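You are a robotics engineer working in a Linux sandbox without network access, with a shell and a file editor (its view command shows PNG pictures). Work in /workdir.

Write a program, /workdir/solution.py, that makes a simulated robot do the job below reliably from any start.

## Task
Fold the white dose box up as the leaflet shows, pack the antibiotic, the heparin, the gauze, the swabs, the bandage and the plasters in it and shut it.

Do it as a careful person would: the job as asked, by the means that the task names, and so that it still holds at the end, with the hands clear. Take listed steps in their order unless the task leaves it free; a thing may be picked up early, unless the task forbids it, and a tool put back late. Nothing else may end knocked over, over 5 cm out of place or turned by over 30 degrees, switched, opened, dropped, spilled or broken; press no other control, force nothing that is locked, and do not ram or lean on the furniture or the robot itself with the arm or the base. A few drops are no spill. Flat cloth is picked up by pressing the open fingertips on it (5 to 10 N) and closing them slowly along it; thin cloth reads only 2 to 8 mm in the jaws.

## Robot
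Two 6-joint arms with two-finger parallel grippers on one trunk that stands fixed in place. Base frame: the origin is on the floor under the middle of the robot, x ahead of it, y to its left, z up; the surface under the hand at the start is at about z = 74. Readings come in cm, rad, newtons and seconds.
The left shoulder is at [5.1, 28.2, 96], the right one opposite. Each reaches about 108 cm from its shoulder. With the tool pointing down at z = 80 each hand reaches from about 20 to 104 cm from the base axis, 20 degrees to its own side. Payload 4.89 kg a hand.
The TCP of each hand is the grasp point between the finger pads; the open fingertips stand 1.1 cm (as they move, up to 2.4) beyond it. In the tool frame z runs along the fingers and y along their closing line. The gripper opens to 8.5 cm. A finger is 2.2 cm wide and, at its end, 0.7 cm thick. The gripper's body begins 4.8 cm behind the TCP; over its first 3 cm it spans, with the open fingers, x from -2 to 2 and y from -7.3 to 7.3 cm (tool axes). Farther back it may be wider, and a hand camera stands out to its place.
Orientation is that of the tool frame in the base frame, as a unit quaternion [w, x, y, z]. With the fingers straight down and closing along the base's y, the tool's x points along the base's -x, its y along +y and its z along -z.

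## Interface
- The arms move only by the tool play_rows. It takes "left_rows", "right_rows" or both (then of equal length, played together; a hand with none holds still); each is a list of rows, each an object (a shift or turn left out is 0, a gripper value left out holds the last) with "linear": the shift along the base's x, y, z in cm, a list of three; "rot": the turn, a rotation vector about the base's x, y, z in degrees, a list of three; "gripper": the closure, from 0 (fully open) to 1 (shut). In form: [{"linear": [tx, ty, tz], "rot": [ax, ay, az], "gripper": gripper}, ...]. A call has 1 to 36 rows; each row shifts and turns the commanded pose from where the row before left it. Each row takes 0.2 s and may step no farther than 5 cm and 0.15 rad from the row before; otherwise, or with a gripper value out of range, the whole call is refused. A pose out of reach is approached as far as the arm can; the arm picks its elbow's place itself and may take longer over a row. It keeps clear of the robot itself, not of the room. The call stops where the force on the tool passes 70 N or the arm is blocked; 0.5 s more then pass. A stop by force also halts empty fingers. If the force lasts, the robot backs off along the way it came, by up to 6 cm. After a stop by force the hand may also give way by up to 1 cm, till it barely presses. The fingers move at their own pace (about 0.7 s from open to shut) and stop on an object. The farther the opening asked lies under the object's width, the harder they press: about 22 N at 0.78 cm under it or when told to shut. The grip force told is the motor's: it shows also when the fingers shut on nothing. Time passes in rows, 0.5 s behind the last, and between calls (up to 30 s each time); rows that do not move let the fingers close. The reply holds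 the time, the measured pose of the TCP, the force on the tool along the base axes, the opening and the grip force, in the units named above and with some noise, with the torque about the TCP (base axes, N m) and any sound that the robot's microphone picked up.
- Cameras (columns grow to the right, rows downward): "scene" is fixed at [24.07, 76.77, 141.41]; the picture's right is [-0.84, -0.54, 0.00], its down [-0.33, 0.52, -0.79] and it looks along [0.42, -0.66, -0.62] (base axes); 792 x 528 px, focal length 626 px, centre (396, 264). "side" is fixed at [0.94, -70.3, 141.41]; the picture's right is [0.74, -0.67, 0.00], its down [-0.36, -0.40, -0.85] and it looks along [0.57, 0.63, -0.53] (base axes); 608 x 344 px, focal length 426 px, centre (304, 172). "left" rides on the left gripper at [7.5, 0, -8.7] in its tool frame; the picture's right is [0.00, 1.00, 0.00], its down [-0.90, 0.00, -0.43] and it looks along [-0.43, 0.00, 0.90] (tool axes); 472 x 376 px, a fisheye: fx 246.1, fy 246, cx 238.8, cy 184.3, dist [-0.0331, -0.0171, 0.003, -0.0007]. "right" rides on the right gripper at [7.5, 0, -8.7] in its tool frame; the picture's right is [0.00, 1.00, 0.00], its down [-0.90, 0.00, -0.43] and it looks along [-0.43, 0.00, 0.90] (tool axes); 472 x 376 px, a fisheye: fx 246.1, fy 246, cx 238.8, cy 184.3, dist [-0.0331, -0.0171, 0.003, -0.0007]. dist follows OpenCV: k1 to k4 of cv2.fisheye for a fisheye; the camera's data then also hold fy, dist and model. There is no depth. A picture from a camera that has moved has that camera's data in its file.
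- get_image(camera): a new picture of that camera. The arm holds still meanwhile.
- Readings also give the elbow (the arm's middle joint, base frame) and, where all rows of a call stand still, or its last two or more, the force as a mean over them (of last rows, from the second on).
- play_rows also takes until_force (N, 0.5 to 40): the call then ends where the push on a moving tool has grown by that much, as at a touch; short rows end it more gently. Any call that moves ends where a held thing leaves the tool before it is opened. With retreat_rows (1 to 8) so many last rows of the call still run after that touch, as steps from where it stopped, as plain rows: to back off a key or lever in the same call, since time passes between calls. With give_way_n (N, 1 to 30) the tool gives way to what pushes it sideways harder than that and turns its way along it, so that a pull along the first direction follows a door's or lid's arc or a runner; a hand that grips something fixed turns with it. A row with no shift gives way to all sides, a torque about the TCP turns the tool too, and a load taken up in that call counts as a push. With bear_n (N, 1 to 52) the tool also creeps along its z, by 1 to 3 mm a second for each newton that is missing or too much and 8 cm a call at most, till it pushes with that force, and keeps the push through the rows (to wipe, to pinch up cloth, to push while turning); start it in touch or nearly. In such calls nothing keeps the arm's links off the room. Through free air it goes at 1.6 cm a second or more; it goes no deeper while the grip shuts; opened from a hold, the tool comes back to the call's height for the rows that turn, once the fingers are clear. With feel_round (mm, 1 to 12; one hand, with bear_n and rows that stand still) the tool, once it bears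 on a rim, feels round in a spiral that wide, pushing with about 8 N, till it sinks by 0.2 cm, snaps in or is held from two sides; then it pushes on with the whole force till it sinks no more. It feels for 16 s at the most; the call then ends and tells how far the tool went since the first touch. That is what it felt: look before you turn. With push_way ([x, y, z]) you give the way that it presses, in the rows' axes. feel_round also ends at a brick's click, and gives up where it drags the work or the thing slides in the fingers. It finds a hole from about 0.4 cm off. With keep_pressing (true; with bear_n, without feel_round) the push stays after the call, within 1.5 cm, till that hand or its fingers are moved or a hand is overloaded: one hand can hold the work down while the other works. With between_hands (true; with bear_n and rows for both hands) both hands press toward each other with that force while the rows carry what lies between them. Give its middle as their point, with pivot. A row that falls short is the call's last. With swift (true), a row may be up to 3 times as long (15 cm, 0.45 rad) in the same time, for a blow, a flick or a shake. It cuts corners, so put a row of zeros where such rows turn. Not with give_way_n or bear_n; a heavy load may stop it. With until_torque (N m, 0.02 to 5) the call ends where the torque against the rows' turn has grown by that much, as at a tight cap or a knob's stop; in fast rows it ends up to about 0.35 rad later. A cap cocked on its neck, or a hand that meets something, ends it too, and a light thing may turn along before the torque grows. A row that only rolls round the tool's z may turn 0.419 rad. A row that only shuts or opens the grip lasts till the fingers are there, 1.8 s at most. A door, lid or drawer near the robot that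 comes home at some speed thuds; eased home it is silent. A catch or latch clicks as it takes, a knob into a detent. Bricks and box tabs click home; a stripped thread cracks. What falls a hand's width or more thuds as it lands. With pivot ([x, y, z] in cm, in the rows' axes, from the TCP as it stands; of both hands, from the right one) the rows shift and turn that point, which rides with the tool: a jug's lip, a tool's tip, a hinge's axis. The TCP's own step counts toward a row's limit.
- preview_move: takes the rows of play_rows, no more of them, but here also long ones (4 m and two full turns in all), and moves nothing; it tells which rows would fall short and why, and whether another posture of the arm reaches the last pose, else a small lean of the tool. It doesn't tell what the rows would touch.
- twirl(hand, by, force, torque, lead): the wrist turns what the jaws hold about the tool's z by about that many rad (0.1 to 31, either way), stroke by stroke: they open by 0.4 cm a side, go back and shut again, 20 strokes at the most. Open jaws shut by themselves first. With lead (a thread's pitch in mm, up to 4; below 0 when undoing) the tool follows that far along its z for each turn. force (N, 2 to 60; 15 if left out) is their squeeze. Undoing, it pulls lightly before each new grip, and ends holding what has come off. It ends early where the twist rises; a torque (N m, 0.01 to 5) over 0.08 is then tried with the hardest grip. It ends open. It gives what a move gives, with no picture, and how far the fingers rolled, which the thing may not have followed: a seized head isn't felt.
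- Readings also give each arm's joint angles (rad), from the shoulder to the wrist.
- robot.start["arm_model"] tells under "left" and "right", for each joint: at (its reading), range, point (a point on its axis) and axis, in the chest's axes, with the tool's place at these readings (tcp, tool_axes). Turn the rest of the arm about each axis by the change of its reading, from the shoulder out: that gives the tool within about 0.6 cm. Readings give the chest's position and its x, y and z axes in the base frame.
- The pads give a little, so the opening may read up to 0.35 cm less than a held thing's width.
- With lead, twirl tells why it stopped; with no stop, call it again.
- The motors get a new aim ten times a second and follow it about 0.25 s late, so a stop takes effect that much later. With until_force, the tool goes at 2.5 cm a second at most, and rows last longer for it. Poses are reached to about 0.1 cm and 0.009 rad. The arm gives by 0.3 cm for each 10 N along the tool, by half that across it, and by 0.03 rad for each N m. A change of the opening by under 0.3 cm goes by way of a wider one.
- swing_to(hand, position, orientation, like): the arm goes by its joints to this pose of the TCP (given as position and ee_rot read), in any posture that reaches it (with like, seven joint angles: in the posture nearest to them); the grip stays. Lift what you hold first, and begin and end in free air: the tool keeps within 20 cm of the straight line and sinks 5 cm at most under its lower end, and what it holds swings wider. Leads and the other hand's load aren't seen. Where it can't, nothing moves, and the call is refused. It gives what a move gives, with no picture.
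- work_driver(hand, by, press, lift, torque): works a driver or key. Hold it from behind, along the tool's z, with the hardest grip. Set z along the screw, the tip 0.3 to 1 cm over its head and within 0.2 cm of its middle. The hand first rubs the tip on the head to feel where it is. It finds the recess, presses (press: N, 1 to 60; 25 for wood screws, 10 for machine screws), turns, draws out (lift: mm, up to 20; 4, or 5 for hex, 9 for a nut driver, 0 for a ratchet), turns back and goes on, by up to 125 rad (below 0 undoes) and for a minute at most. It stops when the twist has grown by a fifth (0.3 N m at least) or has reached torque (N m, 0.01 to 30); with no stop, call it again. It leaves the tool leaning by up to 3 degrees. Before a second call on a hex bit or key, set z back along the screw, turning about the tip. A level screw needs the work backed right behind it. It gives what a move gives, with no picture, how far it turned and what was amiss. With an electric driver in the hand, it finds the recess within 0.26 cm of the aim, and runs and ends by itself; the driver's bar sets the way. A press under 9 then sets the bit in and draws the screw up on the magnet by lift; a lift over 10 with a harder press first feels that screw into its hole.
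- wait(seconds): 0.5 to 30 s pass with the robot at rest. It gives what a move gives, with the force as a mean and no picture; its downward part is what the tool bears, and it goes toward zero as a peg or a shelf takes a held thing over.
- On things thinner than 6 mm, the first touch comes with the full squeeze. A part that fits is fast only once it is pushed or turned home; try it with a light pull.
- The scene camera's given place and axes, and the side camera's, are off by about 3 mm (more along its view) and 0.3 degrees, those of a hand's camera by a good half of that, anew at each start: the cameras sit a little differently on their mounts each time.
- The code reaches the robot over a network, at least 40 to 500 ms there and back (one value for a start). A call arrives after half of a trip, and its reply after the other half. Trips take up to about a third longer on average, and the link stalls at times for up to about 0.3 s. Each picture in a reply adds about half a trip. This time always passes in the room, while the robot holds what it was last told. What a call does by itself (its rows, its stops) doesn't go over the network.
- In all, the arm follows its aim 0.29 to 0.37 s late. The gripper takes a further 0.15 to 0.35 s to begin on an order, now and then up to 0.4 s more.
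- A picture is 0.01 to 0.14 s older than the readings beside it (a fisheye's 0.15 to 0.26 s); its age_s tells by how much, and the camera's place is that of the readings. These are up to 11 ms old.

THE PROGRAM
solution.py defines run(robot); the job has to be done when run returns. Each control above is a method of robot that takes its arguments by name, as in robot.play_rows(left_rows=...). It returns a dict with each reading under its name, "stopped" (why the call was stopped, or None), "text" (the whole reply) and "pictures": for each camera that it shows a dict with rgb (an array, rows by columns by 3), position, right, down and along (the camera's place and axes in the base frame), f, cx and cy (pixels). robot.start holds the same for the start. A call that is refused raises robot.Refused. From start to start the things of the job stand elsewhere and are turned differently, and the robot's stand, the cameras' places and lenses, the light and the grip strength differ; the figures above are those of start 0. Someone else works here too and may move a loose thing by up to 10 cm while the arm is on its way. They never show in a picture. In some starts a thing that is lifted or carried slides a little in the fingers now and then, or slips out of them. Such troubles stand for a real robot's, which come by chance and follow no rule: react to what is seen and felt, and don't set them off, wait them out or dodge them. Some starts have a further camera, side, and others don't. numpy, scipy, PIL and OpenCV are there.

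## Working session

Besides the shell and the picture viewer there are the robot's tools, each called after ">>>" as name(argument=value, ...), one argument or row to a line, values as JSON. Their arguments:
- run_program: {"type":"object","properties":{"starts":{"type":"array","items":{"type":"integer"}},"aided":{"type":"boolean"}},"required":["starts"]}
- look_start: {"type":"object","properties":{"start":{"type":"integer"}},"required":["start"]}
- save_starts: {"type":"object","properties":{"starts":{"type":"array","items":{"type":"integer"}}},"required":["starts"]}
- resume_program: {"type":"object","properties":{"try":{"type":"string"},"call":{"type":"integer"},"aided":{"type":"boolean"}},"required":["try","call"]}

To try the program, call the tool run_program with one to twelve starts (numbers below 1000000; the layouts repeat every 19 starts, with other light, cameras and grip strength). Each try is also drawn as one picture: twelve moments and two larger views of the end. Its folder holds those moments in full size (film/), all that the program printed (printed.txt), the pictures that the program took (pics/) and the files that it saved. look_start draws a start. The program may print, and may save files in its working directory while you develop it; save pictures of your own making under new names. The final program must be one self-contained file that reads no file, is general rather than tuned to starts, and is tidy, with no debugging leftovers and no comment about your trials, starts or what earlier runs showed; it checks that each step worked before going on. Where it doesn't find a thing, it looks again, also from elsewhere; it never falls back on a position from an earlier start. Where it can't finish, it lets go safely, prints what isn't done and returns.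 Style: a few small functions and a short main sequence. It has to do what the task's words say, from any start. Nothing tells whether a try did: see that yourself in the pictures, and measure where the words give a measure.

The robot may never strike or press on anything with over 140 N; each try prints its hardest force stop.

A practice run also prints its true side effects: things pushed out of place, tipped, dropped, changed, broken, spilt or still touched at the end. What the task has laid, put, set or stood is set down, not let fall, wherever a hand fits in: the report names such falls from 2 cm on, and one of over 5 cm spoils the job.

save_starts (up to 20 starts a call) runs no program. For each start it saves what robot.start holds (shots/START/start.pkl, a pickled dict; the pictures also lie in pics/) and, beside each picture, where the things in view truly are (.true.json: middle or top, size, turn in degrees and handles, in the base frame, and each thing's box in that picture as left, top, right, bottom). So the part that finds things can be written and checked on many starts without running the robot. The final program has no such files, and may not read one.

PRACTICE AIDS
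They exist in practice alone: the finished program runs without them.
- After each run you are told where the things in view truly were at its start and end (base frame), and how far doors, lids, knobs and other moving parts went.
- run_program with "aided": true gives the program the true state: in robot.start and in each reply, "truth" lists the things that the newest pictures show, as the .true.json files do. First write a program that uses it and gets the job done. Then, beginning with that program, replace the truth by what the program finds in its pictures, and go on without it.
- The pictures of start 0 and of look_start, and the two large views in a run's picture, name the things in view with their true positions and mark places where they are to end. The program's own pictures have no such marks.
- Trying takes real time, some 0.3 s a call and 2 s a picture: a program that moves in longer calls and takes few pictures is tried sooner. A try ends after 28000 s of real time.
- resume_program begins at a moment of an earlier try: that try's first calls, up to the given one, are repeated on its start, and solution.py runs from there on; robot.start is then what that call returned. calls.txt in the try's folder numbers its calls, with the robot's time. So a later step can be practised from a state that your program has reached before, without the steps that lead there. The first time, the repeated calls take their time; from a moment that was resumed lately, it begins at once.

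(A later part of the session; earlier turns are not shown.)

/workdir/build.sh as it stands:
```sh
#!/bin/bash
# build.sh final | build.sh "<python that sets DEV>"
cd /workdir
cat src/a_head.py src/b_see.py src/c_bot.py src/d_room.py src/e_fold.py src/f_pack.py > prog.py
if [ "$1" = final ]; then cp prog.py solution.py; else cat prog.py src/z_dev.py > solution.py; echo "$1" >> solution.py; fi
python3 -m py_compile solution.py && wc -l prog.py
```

```bash
cd /workdir && ./build.sh final && wc -l solution.py && awk 'length>120' solution.py | wc -l && python3 -m pyflakes solution.py 2>&1 | head; grep -n "DEV\|truth\|open(" solution.py | head
```

```text
1273 prog.py
1273 solution.py
0
python3.13: No module named pyflakes
```

```bash
cd /workdir && sed -n 1,420p solution.py
```

```text
"""Fold the white dose box, pack the six packs in it and shut it.

Lengths are in cm, angles in degrees. The box frame has its origin under the middle of the
box's floor; U points along the front wall, away from the robot, V to the front wall.
"""
from functools import partial
from itertools import product

import cv2
import numpy as np
from scipy.spatial.transform import Rotation as Rot

TABLE = 74.0
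CARD = 0.3
TIP = 2.4                       # from the TCP to the end of the shut fingers
PAD = (1.1, 0.7)                # half width and half thickness of the shut fingers' end
JAWS = 8.5
GIVE = 0.02                     # how far an arm yields to each newton
EYE = (7.5, 11.1)               # the hand camera: beside the fingers, above their end
HANDS = {'left': 1, 'right': -1}
OTHER = {'left': 'right', 'right': 'left'}
U, V, UP = np.eye(3)
BACK = np.array([0, -9.65, CARD / 2])       # on the crease between the floor and the back wall
DOWN = Rot.from_quat([0, 1, 0, 0])

# Half of the flat blank's outline (u > 0), panel by panel, from the front to the lid's flap.
FRONT_EDGE = [(0, 20.85), (4.3, 20.85), (4.6, 21.15), (7.7, 21.15), (8.0, 20.85), (10.6, 20.85), (10.9, 15.65)]
SIDE_EDGE = [(11.6, 15.3), (15.3, 15.3), (16.4, 13.4), (16.5, 0), (16.4, -13.4), (15.3, -15.3), (11.6, -15.3)]
WING_EDGE = [(10.75, -15.65), (11.95, -16.0), (13.15, -17.2), (15.3, -20.4), (15.3, -31.0), (10.75, -32.7)]
FLAP_EDGE = [(10.3, -33.25), (9.1, -38.0), (0, -38.0)]
RIM_EDGE = [(0, 9.8), (11.0, 9.8), (11.0, -9.0)]
# The line on which card stands up once the box is folded and its lid lies open.
WALLS = [(-11.15, -9.4, 0), (-11.15, 9.4, 0), (11.15, 9.4, 0), (11.15, -9.4, 0), (-11.15, -9.4, 0),
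         (-10.75, -33.3, 0), (10.75, -33.3, 0), (11.15, -9.4, 0)]
# Half of the room that the blank and the fingers need on the table.
WORK_EDGE = [(0, 26), (4, 26), (12.5, 22.5), (21, 16), (21, -16), (19.5, -30), (11, -39.5), (4, -42), (0, -42)]

# Where the left camera looks from (x, y, turn): first, and when that has not shown everything.
SURVEYS = [[(52, 20, 0), (68, 42, 0)], [(42, 36, 20), (76, 52, 10)],
           [(66, 20, 20), (56, 58, -15)], [(50, 50, 40), (76, 34, 35)]]
AHEAD = (65, 0)                 # the middle of the area that is searched for the blank

# name: hue range, size, place in the box (u, v, direction of the long side)
PACKS = {
    'antibiotic': ((39, 70), (7.0, 3.6, 2.2), (1.0, -4.8, 90)),
    'heparin': ((195, 232), (8.0, 3.2, 2.0), (1.0, 3.4, 90)),
    'gauze': ((105, 158), (8.0, 4.2, 2.0), (-5.6, 3.3, 0)),
    'swabs': ((-20, 12), (5.4, 4.8, 2.2), (6.6, 3.3, 0)),
    'bandage': ((14, 38), (6.0, 4.0, 2.4), (6.6, -3.7, 0)),
    'plasters': ((240, 285), (7.5, 4.5, 1.8), (-5.6, -3.7, 0)),
}


class Failed(Exception):
    """A step that did not work and that the program cannot mend."""


# ---------------------------------------------------------------- geometry

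def vec(*values):
    return np.array(values, float)


def cs(angle):
    return np.cos(np.radians(angle)), np.sin(np.radians(angle))


def rx(angle):
    return Rot.from_euler('x', angle, degrees=True)


def ry(angle):
    return Rot.from_euler('y', angle, degrees=True)


def rz(angle):
    return Rot.from_euler('z', angle, degrees=True)


def wrap(angle, period=180):
    return (angle + period / 2) % period - period / 2


class Frame:
    """A place and a turn on the table."""

    def __init__(self, x=0.0, y=0.0, yaw=0.0):
        self.x, self.y, self.yaw = float(x), float(y), float(yaw)
        self.origin, self.turn = vec(x, y, TABLE), rz(yaw)

    def to_base(self, points):
        return np.asarray(points, float) @ self.turn.as_matrix().T + self.origin

    def to_local(self, points):
        return (np.asarray(points, float) - self.origin) @ self.turn.as_matrix()

    def moved(self, u, v, turn=0.0):
        return Frame(*self.to_base((u, v, 0))[:2], self.yaw + turn)


def apart(one, other):
    return np.hypot(one.x - other.x, one.y - other.y)


def mirrored(half):
    return np.array([(u, v, 0) for u, v in half] + [(-u, v, 0) for u, v in half[::-1]])


def edge_marks(*chains, z=CARD):
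    """Points along half outlines and their mirror images, with their outward normals."""
    marks = []
    for chain in chains:
        for a, b in zip(chain, chain[1:]):
            a, b = vec(*a, z), vec(*b, z)
            length = np.linalg.norm(b - a)
            normal = np.cross(UP, b - a) / length
            for share in (np.arange(int(length / 0.8)) + 0.5) / max(1, int(length / 0.8)):
                marks += [((a + (b - a) * share) * flip, normal * flip) for flip in ((1, 1, 1), (-1, 1, 1))]
    return np.array(marks)


BLANK = mirrored(FRONT_EDGE + SIDE_EDGE + WING_EDGE + FLAP_EDGE)
WORK = mirrored(WORK_EDGE)
FLAT_MARKS = edge_marks(FRONT_EDGE, SIDE_EDGE, WING_EDGE, FLAP_EDGE)
END_MARKS = edge_marks(FRONT_EDGE, WING_EDGE[:4])
LID_MARKS = edge_marks(WING_EDGE, FLAP_EDGE)
NEAR_LID_MARKS = LID_MARKS[LID_MARKS[:, 0, 0] < 10.5]
FLAP_MARKS = edge_marks(FLAP_EDGE)
RIM_MARKS = edge_marks(RIM_EDGE, z=5.55)


# ---------------------------------------------------------------- seeing

class View:
    """One picture of a hand camera, with the colour cast and the mount's error taken out."""

    def __init__(self, hand, picture, gains=None, mount=np.zeros(6)):
        self.hand, self.cam = hand, picture
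        axes = np.array([picture[axis] for axis in ('right', 'down', 'along')], float)
        self.eye = np.asarray(picture['position'], float) + mount[:3] @ axes
        self.axes = Rot.from_rotvec(mount[3:] @ axes).apply(axes)
        rgb = np.asarray(picture['rgb'], np.float32)
        level = rgb.mean(axis=2)
        lit = level > 0.6 * np.percentile(level, 70)
        self.gains = np.median(level[lit, None] / (rgb[lit] + 1), axis=0) if gains is None else gains
        self.rgb = (rgb * self.gains).astype(np.float32)

    def colours(self, points):
        """The colours seen at a grid of points; black outside the picture."""
        cam = self.cam
        x, y, z = np.moveaxis((points - self.eye) @ self.axes.T, -1, 0)
        r = np.hypot(x, y) + 1e-9
        angle = np.arctan2(r, z)
        if cam.get('model') == 'fisheye':
            spread = angle * np.polyval([*cam['dist'][::-1], 1], angle ** 2)
        else:
            spread = np.tan(np.minimum(angle, 1.5))
        spread = np.where(angle < 0.98, spread, 50) / r
        col, row = cam['cx'] + cam['f'] * spread * x, cam['cy'] + cam.get('fy', cam['f']) * spread * y
        return cv2.remap(self.rgb, col.astype(np.float32), row.astype(np.float32), cv2.INTER_LINEAR)

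    def levels(self, points):
        return self.colours(points).mean(axis=-1)


class Grid:
    """Square cells over a part of the table; rows run along x and columns along y."""

    def __init__(self, x0, x1, y0, y1, cell):
        self.cell, self.corner = cell, vec(x0, y0)
        self.x, self.y = np.meshgrid(np.arange(x0, x1, cell), np.arange(y0, y1, cell), indexing='ij')

    @classmethod
    def around(cls, place, radius, cell):
        return cls(place.x - radius, place.x + radius, place.y - radius, place.y + radius, cell)

    def points(self, height):
        return np.stack([self.x, self.y, np.full_like(self.x, TABLE + height)], axis=-1)

    def index(self, points):
        cells = np.round((np.asarray(points)[..., :2] - self.corner) / self.cell).astype(int)
        return tuple(np.moveaxis(np.clip(cells, 0, np.array(self.x.shape) - 1), -1, 0))

    def outline(self, points):
        return [np.round((np.asarray(points)[:, :2] - self.corner)[:, ::-1] / self.cell * 16).astype(np.int32)]

    def fill(self, polygon):
        return cv2.fillPoly(np.zeros(self.x.shape, np.uint8), self.outline(polygon), 1, shift=4) > 0

    def trace(self, line):
        return cv2.polylines(np.zeros(self.x.shape, np.uint8), self.outline(line), False, 1, shift=4) > 0

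    def distance(self, mask):
        return cv2.distanceTransform((~mask).astype(np.uint8), cv2.DIST_L2, 5) * self.cell


ROOM = Grid(25, 120, -80, 80, 0.5)


def whiteness(view, grid, height=CARD):
    """A map: 1 where card is seen, -1 where the darker table is, 0 where the robot hides it."""
    level = view.levels(grid.points(height))
    if not level.any():
        return level
    shown = level > 0.4 * np.percentile(level[level > 0], 90)
    split = cv2.threshold(np.clip(level[shown], 0, 255).astype(np.uint8), 0, 1, cv2.THRESH_OTSU)[0]
    return np.where(shown, np.where(level > split, 1, -1), 0).astype(np.float32)


def table_shows(view, frame, points):
    """Whether the view passes these points and meets no card, which is brighter or, in shade, warmer."""
    grid = Grid.around(frame, 35, 0.5)
    middle = grid.fill(frame.to_base(BLANK * (0.6, 0.85, 0)))
    card = view.colours(grid.points(CARD))[(whiteness(view, grid) > 0) & middle]
    if not len(card):
        return False
    shaded, bright = np.percentile(card[:, 1], (20, 95))
    card = np.median(card[card[:, 1] <= shaded], axis=0)
    seen = np.median(view.colours(frame.to_base([points]))[0], axis=0)
    return seen[1] < 0.55 * bright or (seen[1] < 0.88 * bright and seen[0] * card[2] < 0.95 * seen[2] * card[0])


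def search_frame(views, marks, near, radius):
    """The rough frame, near another, in which the marks have card on their inside and table on their outside."""
    white = np.clip(sum(whiteness(view, ROOM, marks[0, 0, 2]) for view in views), -1, 1)
    white = cv2.copyMakeBorder(white, 90, 89, 90, 89, cv2.BORDER_CONSTANT, value=0)
    window, best = Grid(-45, 45, -45, 45, ROOM.cell), (-np.inf, None)
    within = (np.hypot(ROOM.x - near.x, ROOM.y - near.y) < radius).astype(np.uint8)
    for yaw in near.yaw + np.arange(-50, 51, 2):
        template = np.zeros(window.x.shape, np.float32)
        for out in (-2, -1.25, -0.5, 0.5, 1.25, 2):
            points = Frame(0, 0, yaw).to_base(marks[:, 0] + out * marks[:, 1])
            np.add.at(template, window.index(points), -np.sign(out))
        _, score, _, (col, row) = cv2.minMaxLoc(cv2.matchTemplate(white, template, cv2.TM_CCORR), within)
        if score > best[0]:
            best = (score, Frame(ROOM.x[row, col], ROOM.y[row, col], yaw))
    return best[1]


def edge_offsets(view, frame, marks, reach):
    """How far outside each mark the picture steps from card to table; NaN where it does not."""
    steps = np.arange(-reach - 0.4, reach + 0.41, 0.05)
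    points = marks[:, None, 0] + steps[None, :, None] * marks[:, None, 1]
    level = cv2.GaussianBlur(view.levels(frame.to_base(points)), (7, 1), 1.2) + 1
    rows, at = np.arange(len(marks)), (level[:, 6:-10] / level[:, 10:-6]).argmax(axis=1)
    near, far = (level[rows, at + beyond] / level[rows, at] for beyond in (11, 16))
    return np.where((far > 0.36) & (np.minimum(near, far) < 0.86), steps[at + 8], np.nan)


def robust_solve(slope, offset, prior, reach):
    """Least squares that gives up, little by little, on the offsets that do not agree."""
    seen, step = np.isfinite(offset), np.zeros(slope.shape[1])
    slope, offset = slope[seen], offset[seen]
    for width in np.geomspace(reach, 0.12, 8):
        weighted = slope.T * (1 + ((offset - slope @ step) / width) ** 2) ** -2
        step = np.linalg.solve(weighted @ slope + np.diag(prior), weighted @ offset)
    return step


def frame_slope(marks):
    """How far each mark goes outward as its frame shifts along U or V or turns."""
    return np.c_[marks[:, 1, :2], np.cross(marks[:, 0], marks[:, 1])[:, 2]]


def fit_frame(views, frame, marks):
    """Move the frame till the marks lie on the pictures' edges. Returns it and the share that do."""
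    slope = np.tile(frame_slope(marks), (len(views), 1))
    for reach in (2, 2, 1, 0.6, 0.5):
        offset = np.concatenate([edge_offsets(view, frame, marks, reach) for view in views])
        step = robust_solve(slope, offset, (0.2, 0.2, 40), reach)
        frame = frame.moved(step[0], step[1], np.degrees(step[2]))
    agree = np.abs(offset - slope @ step) < 0.25
    return frame, agree.reshape(len(views), -1).any(axis=0).mean()


def card_beyond(view, frame, marks):
    """The share of the marks that have more card outside them, as the foot of a wall has."""
    steps = np.r_[-0.25, np.linspace(0.8, 3.6, 15)]
    level = view.levels(frame.to_base(marks[:, None, 0] + steps[None, :, None] * marks[:, None, 1]))
    return np.mean(level[:, 1:].max(axis=1) > 0.95 * level[:, 0])


def find_frame(views, near, marks):
    """The fit from the last known frame, unless one from somewhere around it is clearly better."""
    def merit(fit):
        return fit[1] - card_beyond(views[0], fit[0], marks)

    guesses = [near.moved(u, v) for u, v in product(range(-9, 10, 3), repeat=2)]
    guesses.append(search_frame(views, marks, near, 14))
    kept, best = fit_frame(views, near, marks), max((fit_frame(views, guess, marks) for guess in guesses), key=merit)
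    return best if merit(best) > merit(kept) + 0.06 else kept


def fit_mounts(views, frame):
    """The shift and turn of each camera on its mount, from views of the flat blank from several sides."""
    points, normals = frame.to_base(FLAT_MARKS[:, 0]), frame.turn.apply(FLAT_MARKS[:, 1])
    slopes = []
    for view in views:
        ray = points - view.eye
        shift = normals - UP * ((normals * ray).sum(axis=1) / ray[:, 2])[:, None]
        own = -np.c_[shift @ view.axes.T, np.cross(ray, shift) @ view.axes.T]
        slopes.append(np.hstack([frame_slope(FLAT_MARKS), np.ones((len(ray), 1))]
                                + [own * (hand == view.hand) for hand in HANDS]))
    offset = np.concatenate([edge_offsets(view, frame, FLAT_MARKS, 0.7) for view in views])
    step = robust_solve(np.vstack(slopes), offset, [0.2, 0.2, 40, 1] + ([3] * 3 + [1e4] * 3) * 2, 0.7)
    return dict(zip(HANDS, step[4:].reshape(2, 6)))


def pack_patches(view, grid, name, height):
    """The cells of each patch in the pack's colour, without and with the label and glare that break it up."""
    low, high = PACKS[name][0]
    hue, saturation, value = np.moveaxis(cv2.cvtColor(view.colours(grid.points(height)), cv2.COLOR_RGB2HSV), 2, 0)
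    coloured = ((hue - low) % 360 < high - low) & (saturation > 0.3) & (value > 45)
    coloured = cv2.medianBlur(coloured.astype(np.uint8), 3) > 0
    around = cv2.medianBlur(np.clip(value, 0, 255).astype(np.uint8), int(7 / grid.cell) * 2 + 1)
    pale = (value > 1.22 * around) & (saturation < 0.32) & (around > 45)
    for mask, gap in ((coloured, 1.5), (coloured | pale, 0.3)):
        _, patches = cv2.connectedComponents((grid.distance(mask) < gap).astype(np.uint8))
        for patch in (mask & (patches == index) for index in np.unique(patches[coloured])):
            if 3 < patch.sum() * grid.cell ** 2 < 75 and coloured[patch].mean() > 0.1:
                yield np.c_[grid.x[patch], grid.y[patch]].astype(np.float32)


def pack_in(views, grid, name, rough):
    """The frame (U along the long side) of the patch nearest to the pack's size; a rough one may lie on its side."""
    length, width, thickness = PACKS[name][1]
    best = (3.5 if rough else 0.8, None)
    for view, (across, height, doubt) in product(views, [(width, thickness, 0), (thickness, width, 0.3)][:1 + rough]):
        for points in pack_patches(view, grid, name, height):
            centre, sides, yaw = cv2.minAreaRect(points)
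            flank = vec(*(view.eye[:2] - centre), 0) * height / (view.eye[2] - TABLE)
            sides = sides - np.abs(rz(-yaw).apply(flank)[:2])
            misfit = np.abs(np.sort(sides) - (across, length)).max() + np.linalg.norm(flank) / 3 + doubt
            if misfit < best[0]:
                best = (misfit, Frame(*(centre - flank[:2] / 2), wrap(yaw + 90 * (sides[0] < sides[1]))))
    return best[1]


def bare_table(views):
    """The cells of the room that some picture shows as neither white nor coloured nor hidden."""
    bare = np.zeros(ROOM.x.shape, bool)
    for view in views:
        saturation = cv2.cvtColor(view.colours(ROOM.points(0)), cv2.COLOR_RGB2HSV)[..., 1]
        plain = (whiteness(view, ROOM, 0) < 0) & (saturation < 0.25)
        bare |= cv2.morphologyEx(plain.astype(np.uint8), cv2.MORPH_OPEN, np.ones((5, 5))) > 0
    return bare


# ---------------------------------------------------------------- moving

UPRIGHT = Rot.identity()


def closure(opening):
    return float(np.clip(1 - opening / JAWS, 0, 1))


class Bot:
    """The two hands. A pose is the place of the shut fingers' end and their turn from straight down."""

    def __init__(self, robot):
        self.robot, self.state = robot, robot.start
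        self.box, self.packs, self.leaflet, self.table = Frame(*AHEAD), {}, None, None
        self.aim, self.gains, self.mounts = {}, {}, {hand: np.zeros(6) for hand in HANDS}
        self.sounds, self.folded = '', False
        for hand in HANDS:
            self.sync(hand)

    def call(self, control, **arguments):
        self.state = getattr(self.robot, control)(**arguments)
        self.sounds += ''.join(line for line in self.state['text'].splitlines() if line.startswith('heard'))

    def sync(self, hand):
        """Take the measured pose for the one that the next row starts from."""
        w, x, y, z = self.state[hand + '_ee_rot']
        self.aim[hand] = (vec(*self.state[hand + '_position']), Rot.from_quat([x, y, z, w]))

    def tip(self, hand):
        w, x, y, z = self.state[hand + '_ee_rot']
        return self.box.to_local(self.state[hand + '_position'] + Rot.from_quat([x, y, z, w]).apply(UP * TIP))

    def turn(self, hand):
        return self.box.turn.inv() * self.aim[hand][1] * DOWN.inv()

    def force(self, hand):
        return self.box.turn.inv().apply(self.state[hand + '_force'])

    def load(self, hand):
        return np.linalg.norm(self.force(hand))

    def opening(self, hand):
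        return self.state[hand + '_opening']

    def path(self, hand, poses, step, frame):
        """The TCP's poses, one for each row, that take the fingers' end straight from pose to pose."""
        rows = [self.aim[hand]]
        for point, turn in poses:
            place, start = rows[-1]
            tip, goal = place + start.apply(UP * TIP), frame.to_base(point)
            swing = (frame.turn * turn * DOWN * start.inv()).as_rotvec()
            count = int(max(1, np.ceil(np.linalg.norm(goal - tip) / step), np.ceil(np.linalg.norm(swing) / 0.14)))
            for share in np.arange(1, count + 1) / count:
                now = Rot.from_rotvec(swing * share) * start
                rows.append((tip + (goal - tip) * share - now.apply(UP * TIP), now))
        return rows[1:]

    def assume(self, hand, pose):
        """Let the next rows go on as if the hand had been sent to this pose."""
        self.aim[hand] = self.path(hand, [pose], 4, self.box)[-1]

    def row(self, hand, place, turn, grip):
        row = {'linear': (place - self.aim[hand][0]).tolist(),
               'rot': (turn * self.aim[hand][1].inv()).as_rotvec(degrees=True).tolist()}
        self.aim[hand] = (place, turn)
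        return row if grip is None else {**row, 'gripper': float(grip)}

    def move_hands(self, poses, grip=None, step=4.0, frame=None, **options):
        """Move the hands through their poses, with one closure or one for each row. True if stopped."""
        paths = {hand: self.path(hand, poses[hand], step, frame or self.box) for hand in poses}
        count, grips = max(map(len, paths.values())), np.atleast_1d(grip)
```

```bash
cd /workdir && sed -n 420,850p solution.py
```

```text
        count, grips = max(map(len, paths.values())), np.atleast_1d(grip)
        for first in range(0, count, 36):
            rows = {hand + '_rows': [self.row(hand, *path[min(k, len(path) - 1)], grips[min(k, len(grips) - 1)])
                                     for k in range(first, min(count, first + 36))] for hand, path in paths.items()}
            self.call('play_rows', **rows, **options)
            stopped = bool(self.state['stopped']) or 'out of reach' in self.state['text']
            for hand in paths:
                if stopped or self.load(hand) < 2.5:
                    self.sync(hand)
            if stopped:
                break
        return stopped

    def move(self, hand, poses, grip=None, step=4.0, frame=None, **options):
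        return self.move_hands({hand: poses}, grip, step, frame, **options)

    def bear(self, hand, force, way, rows, shift=np.zeros(3), **options):
        """Creep along a way till the hand pushes with that force. Later rows go on from where it got."""
        row = {'linear': self.box.turn.apply(shift / rows).tolist()}
        self.call('play_rows', **{hand + '_rows': [row] * rows}, bear_n=force,
                  push_way=self.box.turn.apply(way).tolist(), **options)

    def hold_down(self, hand, force):
        self.bear(hand, force, -UP, 8, keep_pressing=True)
        self.sync(hand)

    def rise(self, hand, height):
        """Go straight up; a hand that was pressing springs part of the way and needs a second move."""
        for _ in range(3):
            self.sync(hand)
            tip, turn = self.tip(hand), self.turn(hand)
            if tip[2] < height - 1:
                self.move(hand, [(tip + UP * min(2.5, height - tip[2]), turn), (vec(*tip[:2], height), turn)])

    def wait(self, seconds):
        self.call('wait', seconds=seconds)

    def view(self, hand):
        picture = self.robot.get_image(camera=hand)['pictures'][hand]
        view = View(hand, picture, self.gains.get(hand), self.mounts[hand])
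        self.gains[hand] = view.gains
        return view

    def look(self, eyes, frame=None, grip=1):
        """Pictures with each hand's camera at (u, v, height) and the hand turned by the fourth value."""
        poses = {hand: [(vec(u, v, height) + rz(turn).apply((EYE[0], 0, -EYE[1])), rz(turn))] * 3
                 for hand, (u, v, height, turn) in eyes.items()}
        self.move_hands(poses, grip, frame=frame)
        return [self.view(hand) for hand in eyes]

    def make_way(self, hand):
        """Park the other hand if it is over the box."""
        other = OTHER[hand]
        if (self.tip(other)[1] + 8) * HANDS[other] < 30:
            self.park(other)

    def park(self, hand):
        self.rise(hand, 22)
        self.move(hand, [(vec(-4, 40 * HANDS[hand] - 8, 24), UPRIGHT)], grip=1)


def locate(bot, hand, marks, v, height=30):
    """Find the box anew by the marks, looking down on it, and from elsewhere if that fails."""
    bot.rise(hand, 12)
    for u, higher, turn in ((-5, 0, 0), (-2, 4, -40 * HANDS[hand]), (-9, 10, 0)):
        views = bot.look({hand: (u, v, height + higher, turn)})
        box, share = find_frame(views, bot.box, marks)
        if share > 0.55:
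            bot.box = box
            return views[0]
    raise Failed('the box is not to be seen')


def look_in_box(bot, hand):
    bot.make_way(hand)
    return locate(bot, hand, RIM_MARKS, 0, 34)


def pin(bot, hand, v, sight, turn=UPRIGHT, force=45):
    """See to it that this hand holds the box down, leaning away from the other, which then finds the box anew."""
    def pinned():
        return np.hypot(*(bot.tip(hand)[:2] - (0, v))) < 1.5 and bot.load(hand) > 0.7 * force

    lean = rx(-35 * HANDS[hand]) * turn
    for _ in range(3):
        if not pinned():
            bot.park(OTHER[hand])
            bot.rise(hand, 12)
            bot.move(hand, [(vec(0, v, 12), lean), (vec(0, v, 7), lean)], 1)
            if not bot.move(hand, [(vec(0, v, 1.1), lean)], until_force=6):
                bot.hold_down(hand, force)
        locate(bot, OTHER[hand], *sight)
        if pinned():
            return
    raise Failed('the box cannot be held down')


def hold_front(bot):
    """Find the box, then hold it by its front wall, where the finger also guides the flap."""
    turn = rx(-15) * rz(-90)
    for _ in range(3):
        locate(bot, 'left', RIM_MARKS, 2)
        bot.move('left', [(vec(4, v, z), turn) for v, z in ((14, 16), (13, 7), (9.5, 6.6))], 1)
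        bot.hold_down('left', 18)
        if abs(bot.tip('left')[2] - 5.7) < 0.7 and bot.load('left') > 10:
            return
    raise Failed('the front wall cannot be held')


# ---------------------------------------------------------------- handling the packs

def hand_for(place):
    return 'left' if place.y > 0 else 'right'


def reach_of(hand, x, y):
    """The distance from the middle of the arm's range."""
    return np.hypot(x - 5, y - 40 * HANDS[hand])


def survey(bot, eyes):
    """Pictures of the table from these places (x, y, turn) of the left hand and their mirror images."""
    for hand in HANDS:
        bot.rise(hand, 21)
    return [view for x, y, turn in eyes
            for view in bot.look({hand: (x, y * side, 43, turn * side) for hand, side in HANDS.items()}, Frame())]


def find_packs(bot, names, views=()):
    """Note roughly where these packs lie, looking again from other places for those not seen."""
    for eyes in SURVEYS:
        views = views if views and eyes is SURVEYS[0] else survey(bot, eyes)
        found = {name: pack_in(views, Grid(30, 115, -75, 75, 0.25), name, True) for name in names}
        bot.packs.update({name: place for name, place in found.items() if place})
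        names = [name for name in names if not found[name]]
        if not names:
            return
    raise Failed('not to be seen: ' + ', '.join(names))


def look_at_pack(bot, hand, name):
    """How a pack lies, seen from above; where glare or a tilt spoils that, two slanted views may settle it."""
    def views(*offsets):
        eyes = [(min(place.x - back, 87), place.y - inward * side, 32, 70 * side) for back, inward in offsets]
        return [bot.look({hand: eye}, Frame())[0] for eye in eyes]

    place, side = bot.packs[name], HANDS[hand]
    grid, above = Grid.around(place, 18, 0.1), views((0, 0))
    seen = pack_in(above, grid, name, False)
    if seen:
        return seen
    slanted = views((13, 0), (6, 13))
    one, other = (pack_in([view], grid, name, False) for view in slanted)
    if one and other and apart(one, other) < 1:
        return one
    return pack_in(above, grid, name, True) or pack_in(slanted, grid, name, True)


def sight_pack(bot, name):
    """Bring a camera right over the pack to see just how it lies. Returns the hand."""
    for _ in range(5):
        place = bot.packs[name]
        hand = hand_for(place)
        bot.make_way(hand)
        bot.rise(hand, 21)
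        bot.move(hand, [(vec(min(place.x, bot.box.x + 8), place.y, 22), rz(35 * HANDS[hand]))], frame=Frame())
        seen = look_at_pack(bot, hand, name)
        if not seen:
            find_packs(bot, [name])
            continue
        bot.packs[name] = seen
        if apart(seen, place) < 2.5:
            return hand
    raise Failed(f'the {name} cannot be made out')


def footprint(name, place):
    length, width, _ = PACKS[name][1]
    corners = [(a * length / 2, b * width / 2, 0) for a, b in ((1, 1), (1, -1), (-1, -1), (-1, 1))]
    return ROOM.fill(place.to_base(corners))


def clear_of_packs(bot, name):
    """A map of the distance to the nearest other pack."""
    others = [footprint(other, place) for other, place in bot.packs.items() if other != name]
    return ROOM.distance(np.any(others, axis=0))


def clear_of_walls(bot):
    return ROOM.distance(ROOM.trace(bot.box.to_base(WALLS)) & bot.folded)


def grippable(bot, name, x, y, margin):
    """Where the pack, turned as it is, would be within reach, clear of the leaflet and open to the fingers."""
    place, walls = bot.packs[name], clear_of_walls(bot)
    spots, across = np.stack([x, y], axis=-1), place.turn.apply(V)[:2] * (PACKS[name][1][1] / 2 + 1.2)
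    room = np.minimum(clear_of_packs(bot, name), walls - 0.5)
    return ((reach_of(hand_for(place), x, y) < 89 - 3 * margin)
            & (ROOM.distance(bot.leaflet)[ROOM.index(spots)] > 10.5 + margin) & (walls[ROOM.index(spots)] > 2)
            & (np.minimum(room[ROOM.index(spots + across)], room[ROOM.index(spots - across)]) > 1.2 + margin))


def free_spot(bot, name, room, sliding):
    """The nearest new spot outside the room where the pack is easy to grip; if it slides, by a clear path."""
    start = bot.packs[name]
    side, others = HANDS[hand_for(start)], clear_of_packs(bot, name)
    beyond = np.maximum(0, ROOM.y * side - (ROOM.y[bot.table] * side).max())
    cost = np.hypot(ROOM.x - start.x, ROOM.y - start.y) + 2 * beyond
    good = ((ROOM.distance(room) > 5) & (others > 6) & grippable(bot, name, ROOM.x, ROOM.y, 1.5)
            & (ROOM.x >= ROOM.x[bot.table].min()) & (beyond < 7) & (ROOM.y * side > 0) & (cost > 2))
    blocked = np.minimum(np.minimum(others, ROOM.distance(room)) + 1.5, ROOM.distance(bot.leaflet))
    for x, y in np.c_[ROOM.x[good], ROOM.y[good]][np.argsort(cost[good])]:
        way = blocked[ROOM.index(np.linspace((start.x, start.y), (x, y), 20))]
        if not sliding or way.min() >= min(5, way[0] - 0.3):
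            return Frame(x, y, start.yaw)
    raise Failed(f'there is no free spot for the {name}')


def home_of(bot, name):
    return bot.box.moved(*PACKS[name][2])


def draw(bot, hand, name, spot, lean, above, force):
    """Slide a pack to the spot with a fingertip on its top, feeling for that from so far above."""
    start = bot.packs[name]
    shift, begin = spot.origin - start.origin, vec(start.x, start.y, PACKS[name][1][2]) - lowest_corner(lean)
    bot.move(hand, [(begin + UP * above + lean.apply(UP * 13), lean), (begin + UP * above, lean)], 1, frame=Frame())
    if bot.move(hand, [(begin - UP * 0.6, lean)], frame=Frame(), until_force=3):
        bot.bear(hand, force, -UP, 4)
        bot.bear(hand, force, -UP, min(36, int(np.linalg.norm(shift)) + 2), bot.box.turn.inv().apply(shift))
        bot.packs[name] = Frame(spot.x, spot.y, start.yaw)
    bot.rise(hand, 4 + above)
    bot.move(hand, [(bot.tip(hand) + bot.turn(hand).apply(UP * (17 - above)), bot.turn(hand))])


def slide(bot, hand, name):
    """Draw a pack that cannot be gripped where it lies to a better spot; in the box, to its own place."""
    start, card = bot.packs[name], ROOM.fill(bot.box.to_base(WALLS if bot.folded else BLANK))
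    if not (bot.folded and card[ROOM.index(start.origin)]):
        spot = free_spot(bot, name, card, True)
    elif bot.box.to_local(start.origin)[1] > BACK[1]:
        pin(bot, 'right', -20, (RIM_MARKS, 0), force=20)
        hand, spot = 'left', home_of(bot, name)
    else:
        bot.park('right')
        hold_front(bot)
        hand, spot = 'right', bot.box.moved(0, -22)
    if not bot.folded or ROOM.distance(card)[ROOM.index(start.origin)] > 10:
        draw(bot, hand, name, spot, rx(-15 * HANDS[hand]) * ry(-25), 1.2, 7)
    else:
        heading = np.degrees(np.arctan2(spot.y - start.y, spot.x - start.x))
        draw(bot, hand, name, spot, rz(heading) * ry(18) * rz(wrap(heading - 90) - heading), 6.5, 4)
        look_in_box(bot, hand)


def squeezes(bot, hand):
    return bot.state[hand + '_grasp_force'] > 2.5


def holds(bot, hand, name):
    """Whether the fingers squeeze something as wide or as thick as the pack."""
    return squeezes(bot, hand) and np.abs(bot.opening(hand) - vec(*PACKS[name][1][1:])).min() < 0.6


def release(bot, hand):
    bot.move(hand, [(bot.tip(hand), bot.turn(hand))] * 2, closure(bot.opening(hand) + 1.1))
    bot.rise(hand, 14)


def grip(bot, hand, name):
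    """Grip the pack lightly, across its width or, if it lies on its side, its thickness, and lift it a little."""
    place, (_, width, thickness) = bot.packs[name], PACKS[name][1]
    bot.move(hand, [(UP * 14, UPRIGHT), (UP * 8.5, UPRIGHT)], closure(width + 1.6), frame=place)
    bot.move(hand, [(UP * 0.25, UPRIGHT)], frame=place, until_force=4)
    low = UP * max(0.25, bot.tip(hand)[2])
    for across in (width, thickness) if low[2] < 1.7 else ():
        bot.move(hand, [(low, UPRIGHT)] * 4, closure(across - 0.4), frame=place)
        if squeezes(bot, hand):
            break
    if holds(bot, hand, name):
        bot.move(hand, [(UP * 3.5, UPRIGHT)], step=1.5, frame=place)
    if not holds(bot, hand, name):
        bot.move(hand, [(bot.tip(hand), bot.turn(hand))] * 2, closure(width + 1.6))
        bot.rise(hand, 21)
    return holds(bot, hand, name)


def pick(bot, name):
    """Take the pack up. Returns the hand, or None for one at its place in the box that the fingers cannot get at."""
    misses = 0
    for _ in range(9):
        hand = sight_pack(bot, name)
        place = bot.packs[name]
        if misses < 2 and grippable(bot, name, place.x, place.y, 0):
            if grip(bot, hand, name):
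                return hand
            misses += 1
        elif bot.folded and apart(place, home_of(bot, name)) < 1.3:
            return None
        else:
            slide(bot, hand, name)
            misses = 0
    raise Failed(f'the {name} cannot be gripped')


def set_down(bot, hand, name, place):
    """Lower the held pack till it bears and let go, unless it has met something high."""
    touched = bot.move(hand, [(-UP * 0.7, UPRIGHT)], step=0.45, frame=place, until_force=3)
    placed = touched and holds(bot, hand, name) and bot.tip(hand)[2] < 3.2
    if placed:
        release(bot, hand)
    return placed


def carry(bot, hand, name, stops, height):
    """Carry the held pack through these frames and set it down at the last, or else where it was. False if lost."""
    start, placed = bot.packs[name], False
    for way in ([start, *stops], [*stops[::-1], start]):
        if holds(bot, hand, name):
            bot.move(hand, [(vec(stop.x, stop.y, height), stop.turn) for stop in way], step=3, frame=Frame())
        if holds(bot, hand, name):
            placed = set_down(bot, hand, name, way[-1])
    if holds(bot, hand, name):
        raise Failed(f'the {name} cannot be set down')
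    bot.packs[name] = Frame(*bot.box.to_base(bot.tip(hand))[:2], stops[-1].yaw)
    bot.rise(hand, 14)
    return placed


# ---------------------------------------------------------------- making room

def find_leaflet(bot, views):
    """The cells taken by the leaflet, which stands beyond the blank, and those behind it."""
    known = ROOM.distance(ROOM.fill(bot.box.to_base(BLANK))) < 1.2
    for name, place in bot.packs.items():
        known |= ROOM.distance(footprint(name, place)) < 2
    white = np.any([whiteness(view, ROOM, 0) > 0 for view in views], axis=0)
    taken = white & ~bare_table(views) & ~known & (ROOM.x > bot.box.x + 8) & (np.abs(ROOM.y) < 50)
    return np.maximum.accumulate(cv2.morphologyEx(taken.astype(np.uint8), cv2.MORPH_OPEN, np.ones((3, 3))) > 0)


def between(start, end, share):
    return Frame(*(a + (b - a) * share for a, b in ((start.x, end.x), (start.y, end.y), (start.yaw, end.yaw))))


def needed_room(start, end):
    """The cells that the blank sweeps on its way, and those that the folding takes at its end."""
    swept = np.any([ROOM.fill(between(start, end, share).to_base(BLANK)) for share in np.linspace(0, 1, 8)], axis=0)
    return (ROOM.distance(swept) < 1) | ROOM.fill(end.to_base(WORK))


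def in_the_way(bot, room):
    return [name for name, place in bot.packs.items() if (footprint(name, place) & room).any()]


def suits(bot, place):
    """Whether both hands reach all of the box at this place, clear of the leaflet."""
    return (abs(place.yaw) < 3 and -1.5 < place.y < 13.5
            and reach_of('left', *place.to_base((18.3, 1, 0))[:2]) < 90.3
            and reach_of('right', *place.to_base((7.5, 3.3, 0))[:2]) < 88
            and not (ROOM.fill(place.to_base(WORK)) & bot.leaflet).any())


def work_place(bot):
    """Where to fold: square to the robot, near where the blank lies, with few packs in the way."""
    if suits(bot, bot.box):
        return bot.box
    middle, options = bot.box.moved(0, -8), []
    for y in range(0, 13, 2):
        place = next((Frame(x, y) for x in np.arange(middle.x, 48, -0.5) if suits(bot, Frame(x + 1, y))), None)
        if place:
            crowd = len(in_the_way(bot, needed_room(bot.box, place)))
            options.append((8 * crowd + 4 * (middle.x - place.x) + abs(y - 8 - middle.y) / 2, y, place))
    if not options:
        raise Failed('there is no room to fold in')
    return min(options)[2]


def drag_blank(bot, goal):
    """Press on the blank with a fingertip of each hand and slide it to the goal."""
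    start = bot.box
    holds_at = {'left': (vec(3, 9, 0), rx(-10)), 'right': (vec(3, -24, 0), rx(10))}

    def poses(shares, height):
        return {hand: [(between(start, goal, share).to_base(point) - UP * (TABLE - height) - lowest_corner(lean), lean)
                       for share in shares] for hand, (point, lean) in holds_at.items()}

    travel = np.linalg.norm(goal.to_base(BLANK) - start.to_base(BLANK), axis=1).max()
    for height in (14, 1.5):
        bot.move_hands(poses([0], height), 1, frame=Frame())
    bot.move_hands(poses([0], CARD + 0.3), frame=Frame())
    for shares in ([0] * 6, np.linspace(0, 1, min(36, int(travel) + 3))):
        bot.move_hands(poses(shares, CARD + 0.3), frame=Frame(), bear_n=14, push_way=[0, 0, -1])
    bot.box = goal
    for hand in HANDS:
        bot.rise(hand, 21)


def find_blank(bot):
    """Find the flat box, looking again from other places if need be. Returns the pictures."""
    for eyes in SURVEYS:
        views = survey(bot, eyes)
        box, share = fit_frame(views, search_frame(views, FLAT_MARKS, bot.box, 40), FLAT_MARKS)
        if share > 0.6:
            bot.box = box
            return views
    raise Failed('the flat box is not to be seen')


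def calibrate(bot):
    """Learn how the cameras sit on the hands from pictures of the blank with the hands turned."""
    find_blank(bot)
    views = [view for height, turn in ((38, -80), (30, 0), (38, 80))
             for view in bot.look({'left': (-3, 9, height, turn), 'right': (-3, -25, height, turn)})]
    box, share = fit_frame(views, bot.box, FLAT_MARKS)
    if share > 0.6:
        for hand, change in fit_mounts(views, box).items():
            bot.mounts[hand] = bot.mounts[hand] + change


def make_room(bot):
    """Lay the blank square to the robot, with no pack where the fingers have to go."""
    for _ in range(10):
        views = find_blank(bot)
        find_packs(bot, list(PACKS), views)
        bot.leaflet = find_leaflet(bot, views)
        if bot.table is None:
            bot.table = ROOM.fill([place.origin for place in (*bot.packs.values(), bot.box.moved(-6, 0))])
        goal = work_place(bot)
        room = needed_room(bot.box, goal)
        crowd = in_the_way(bot, room)
```

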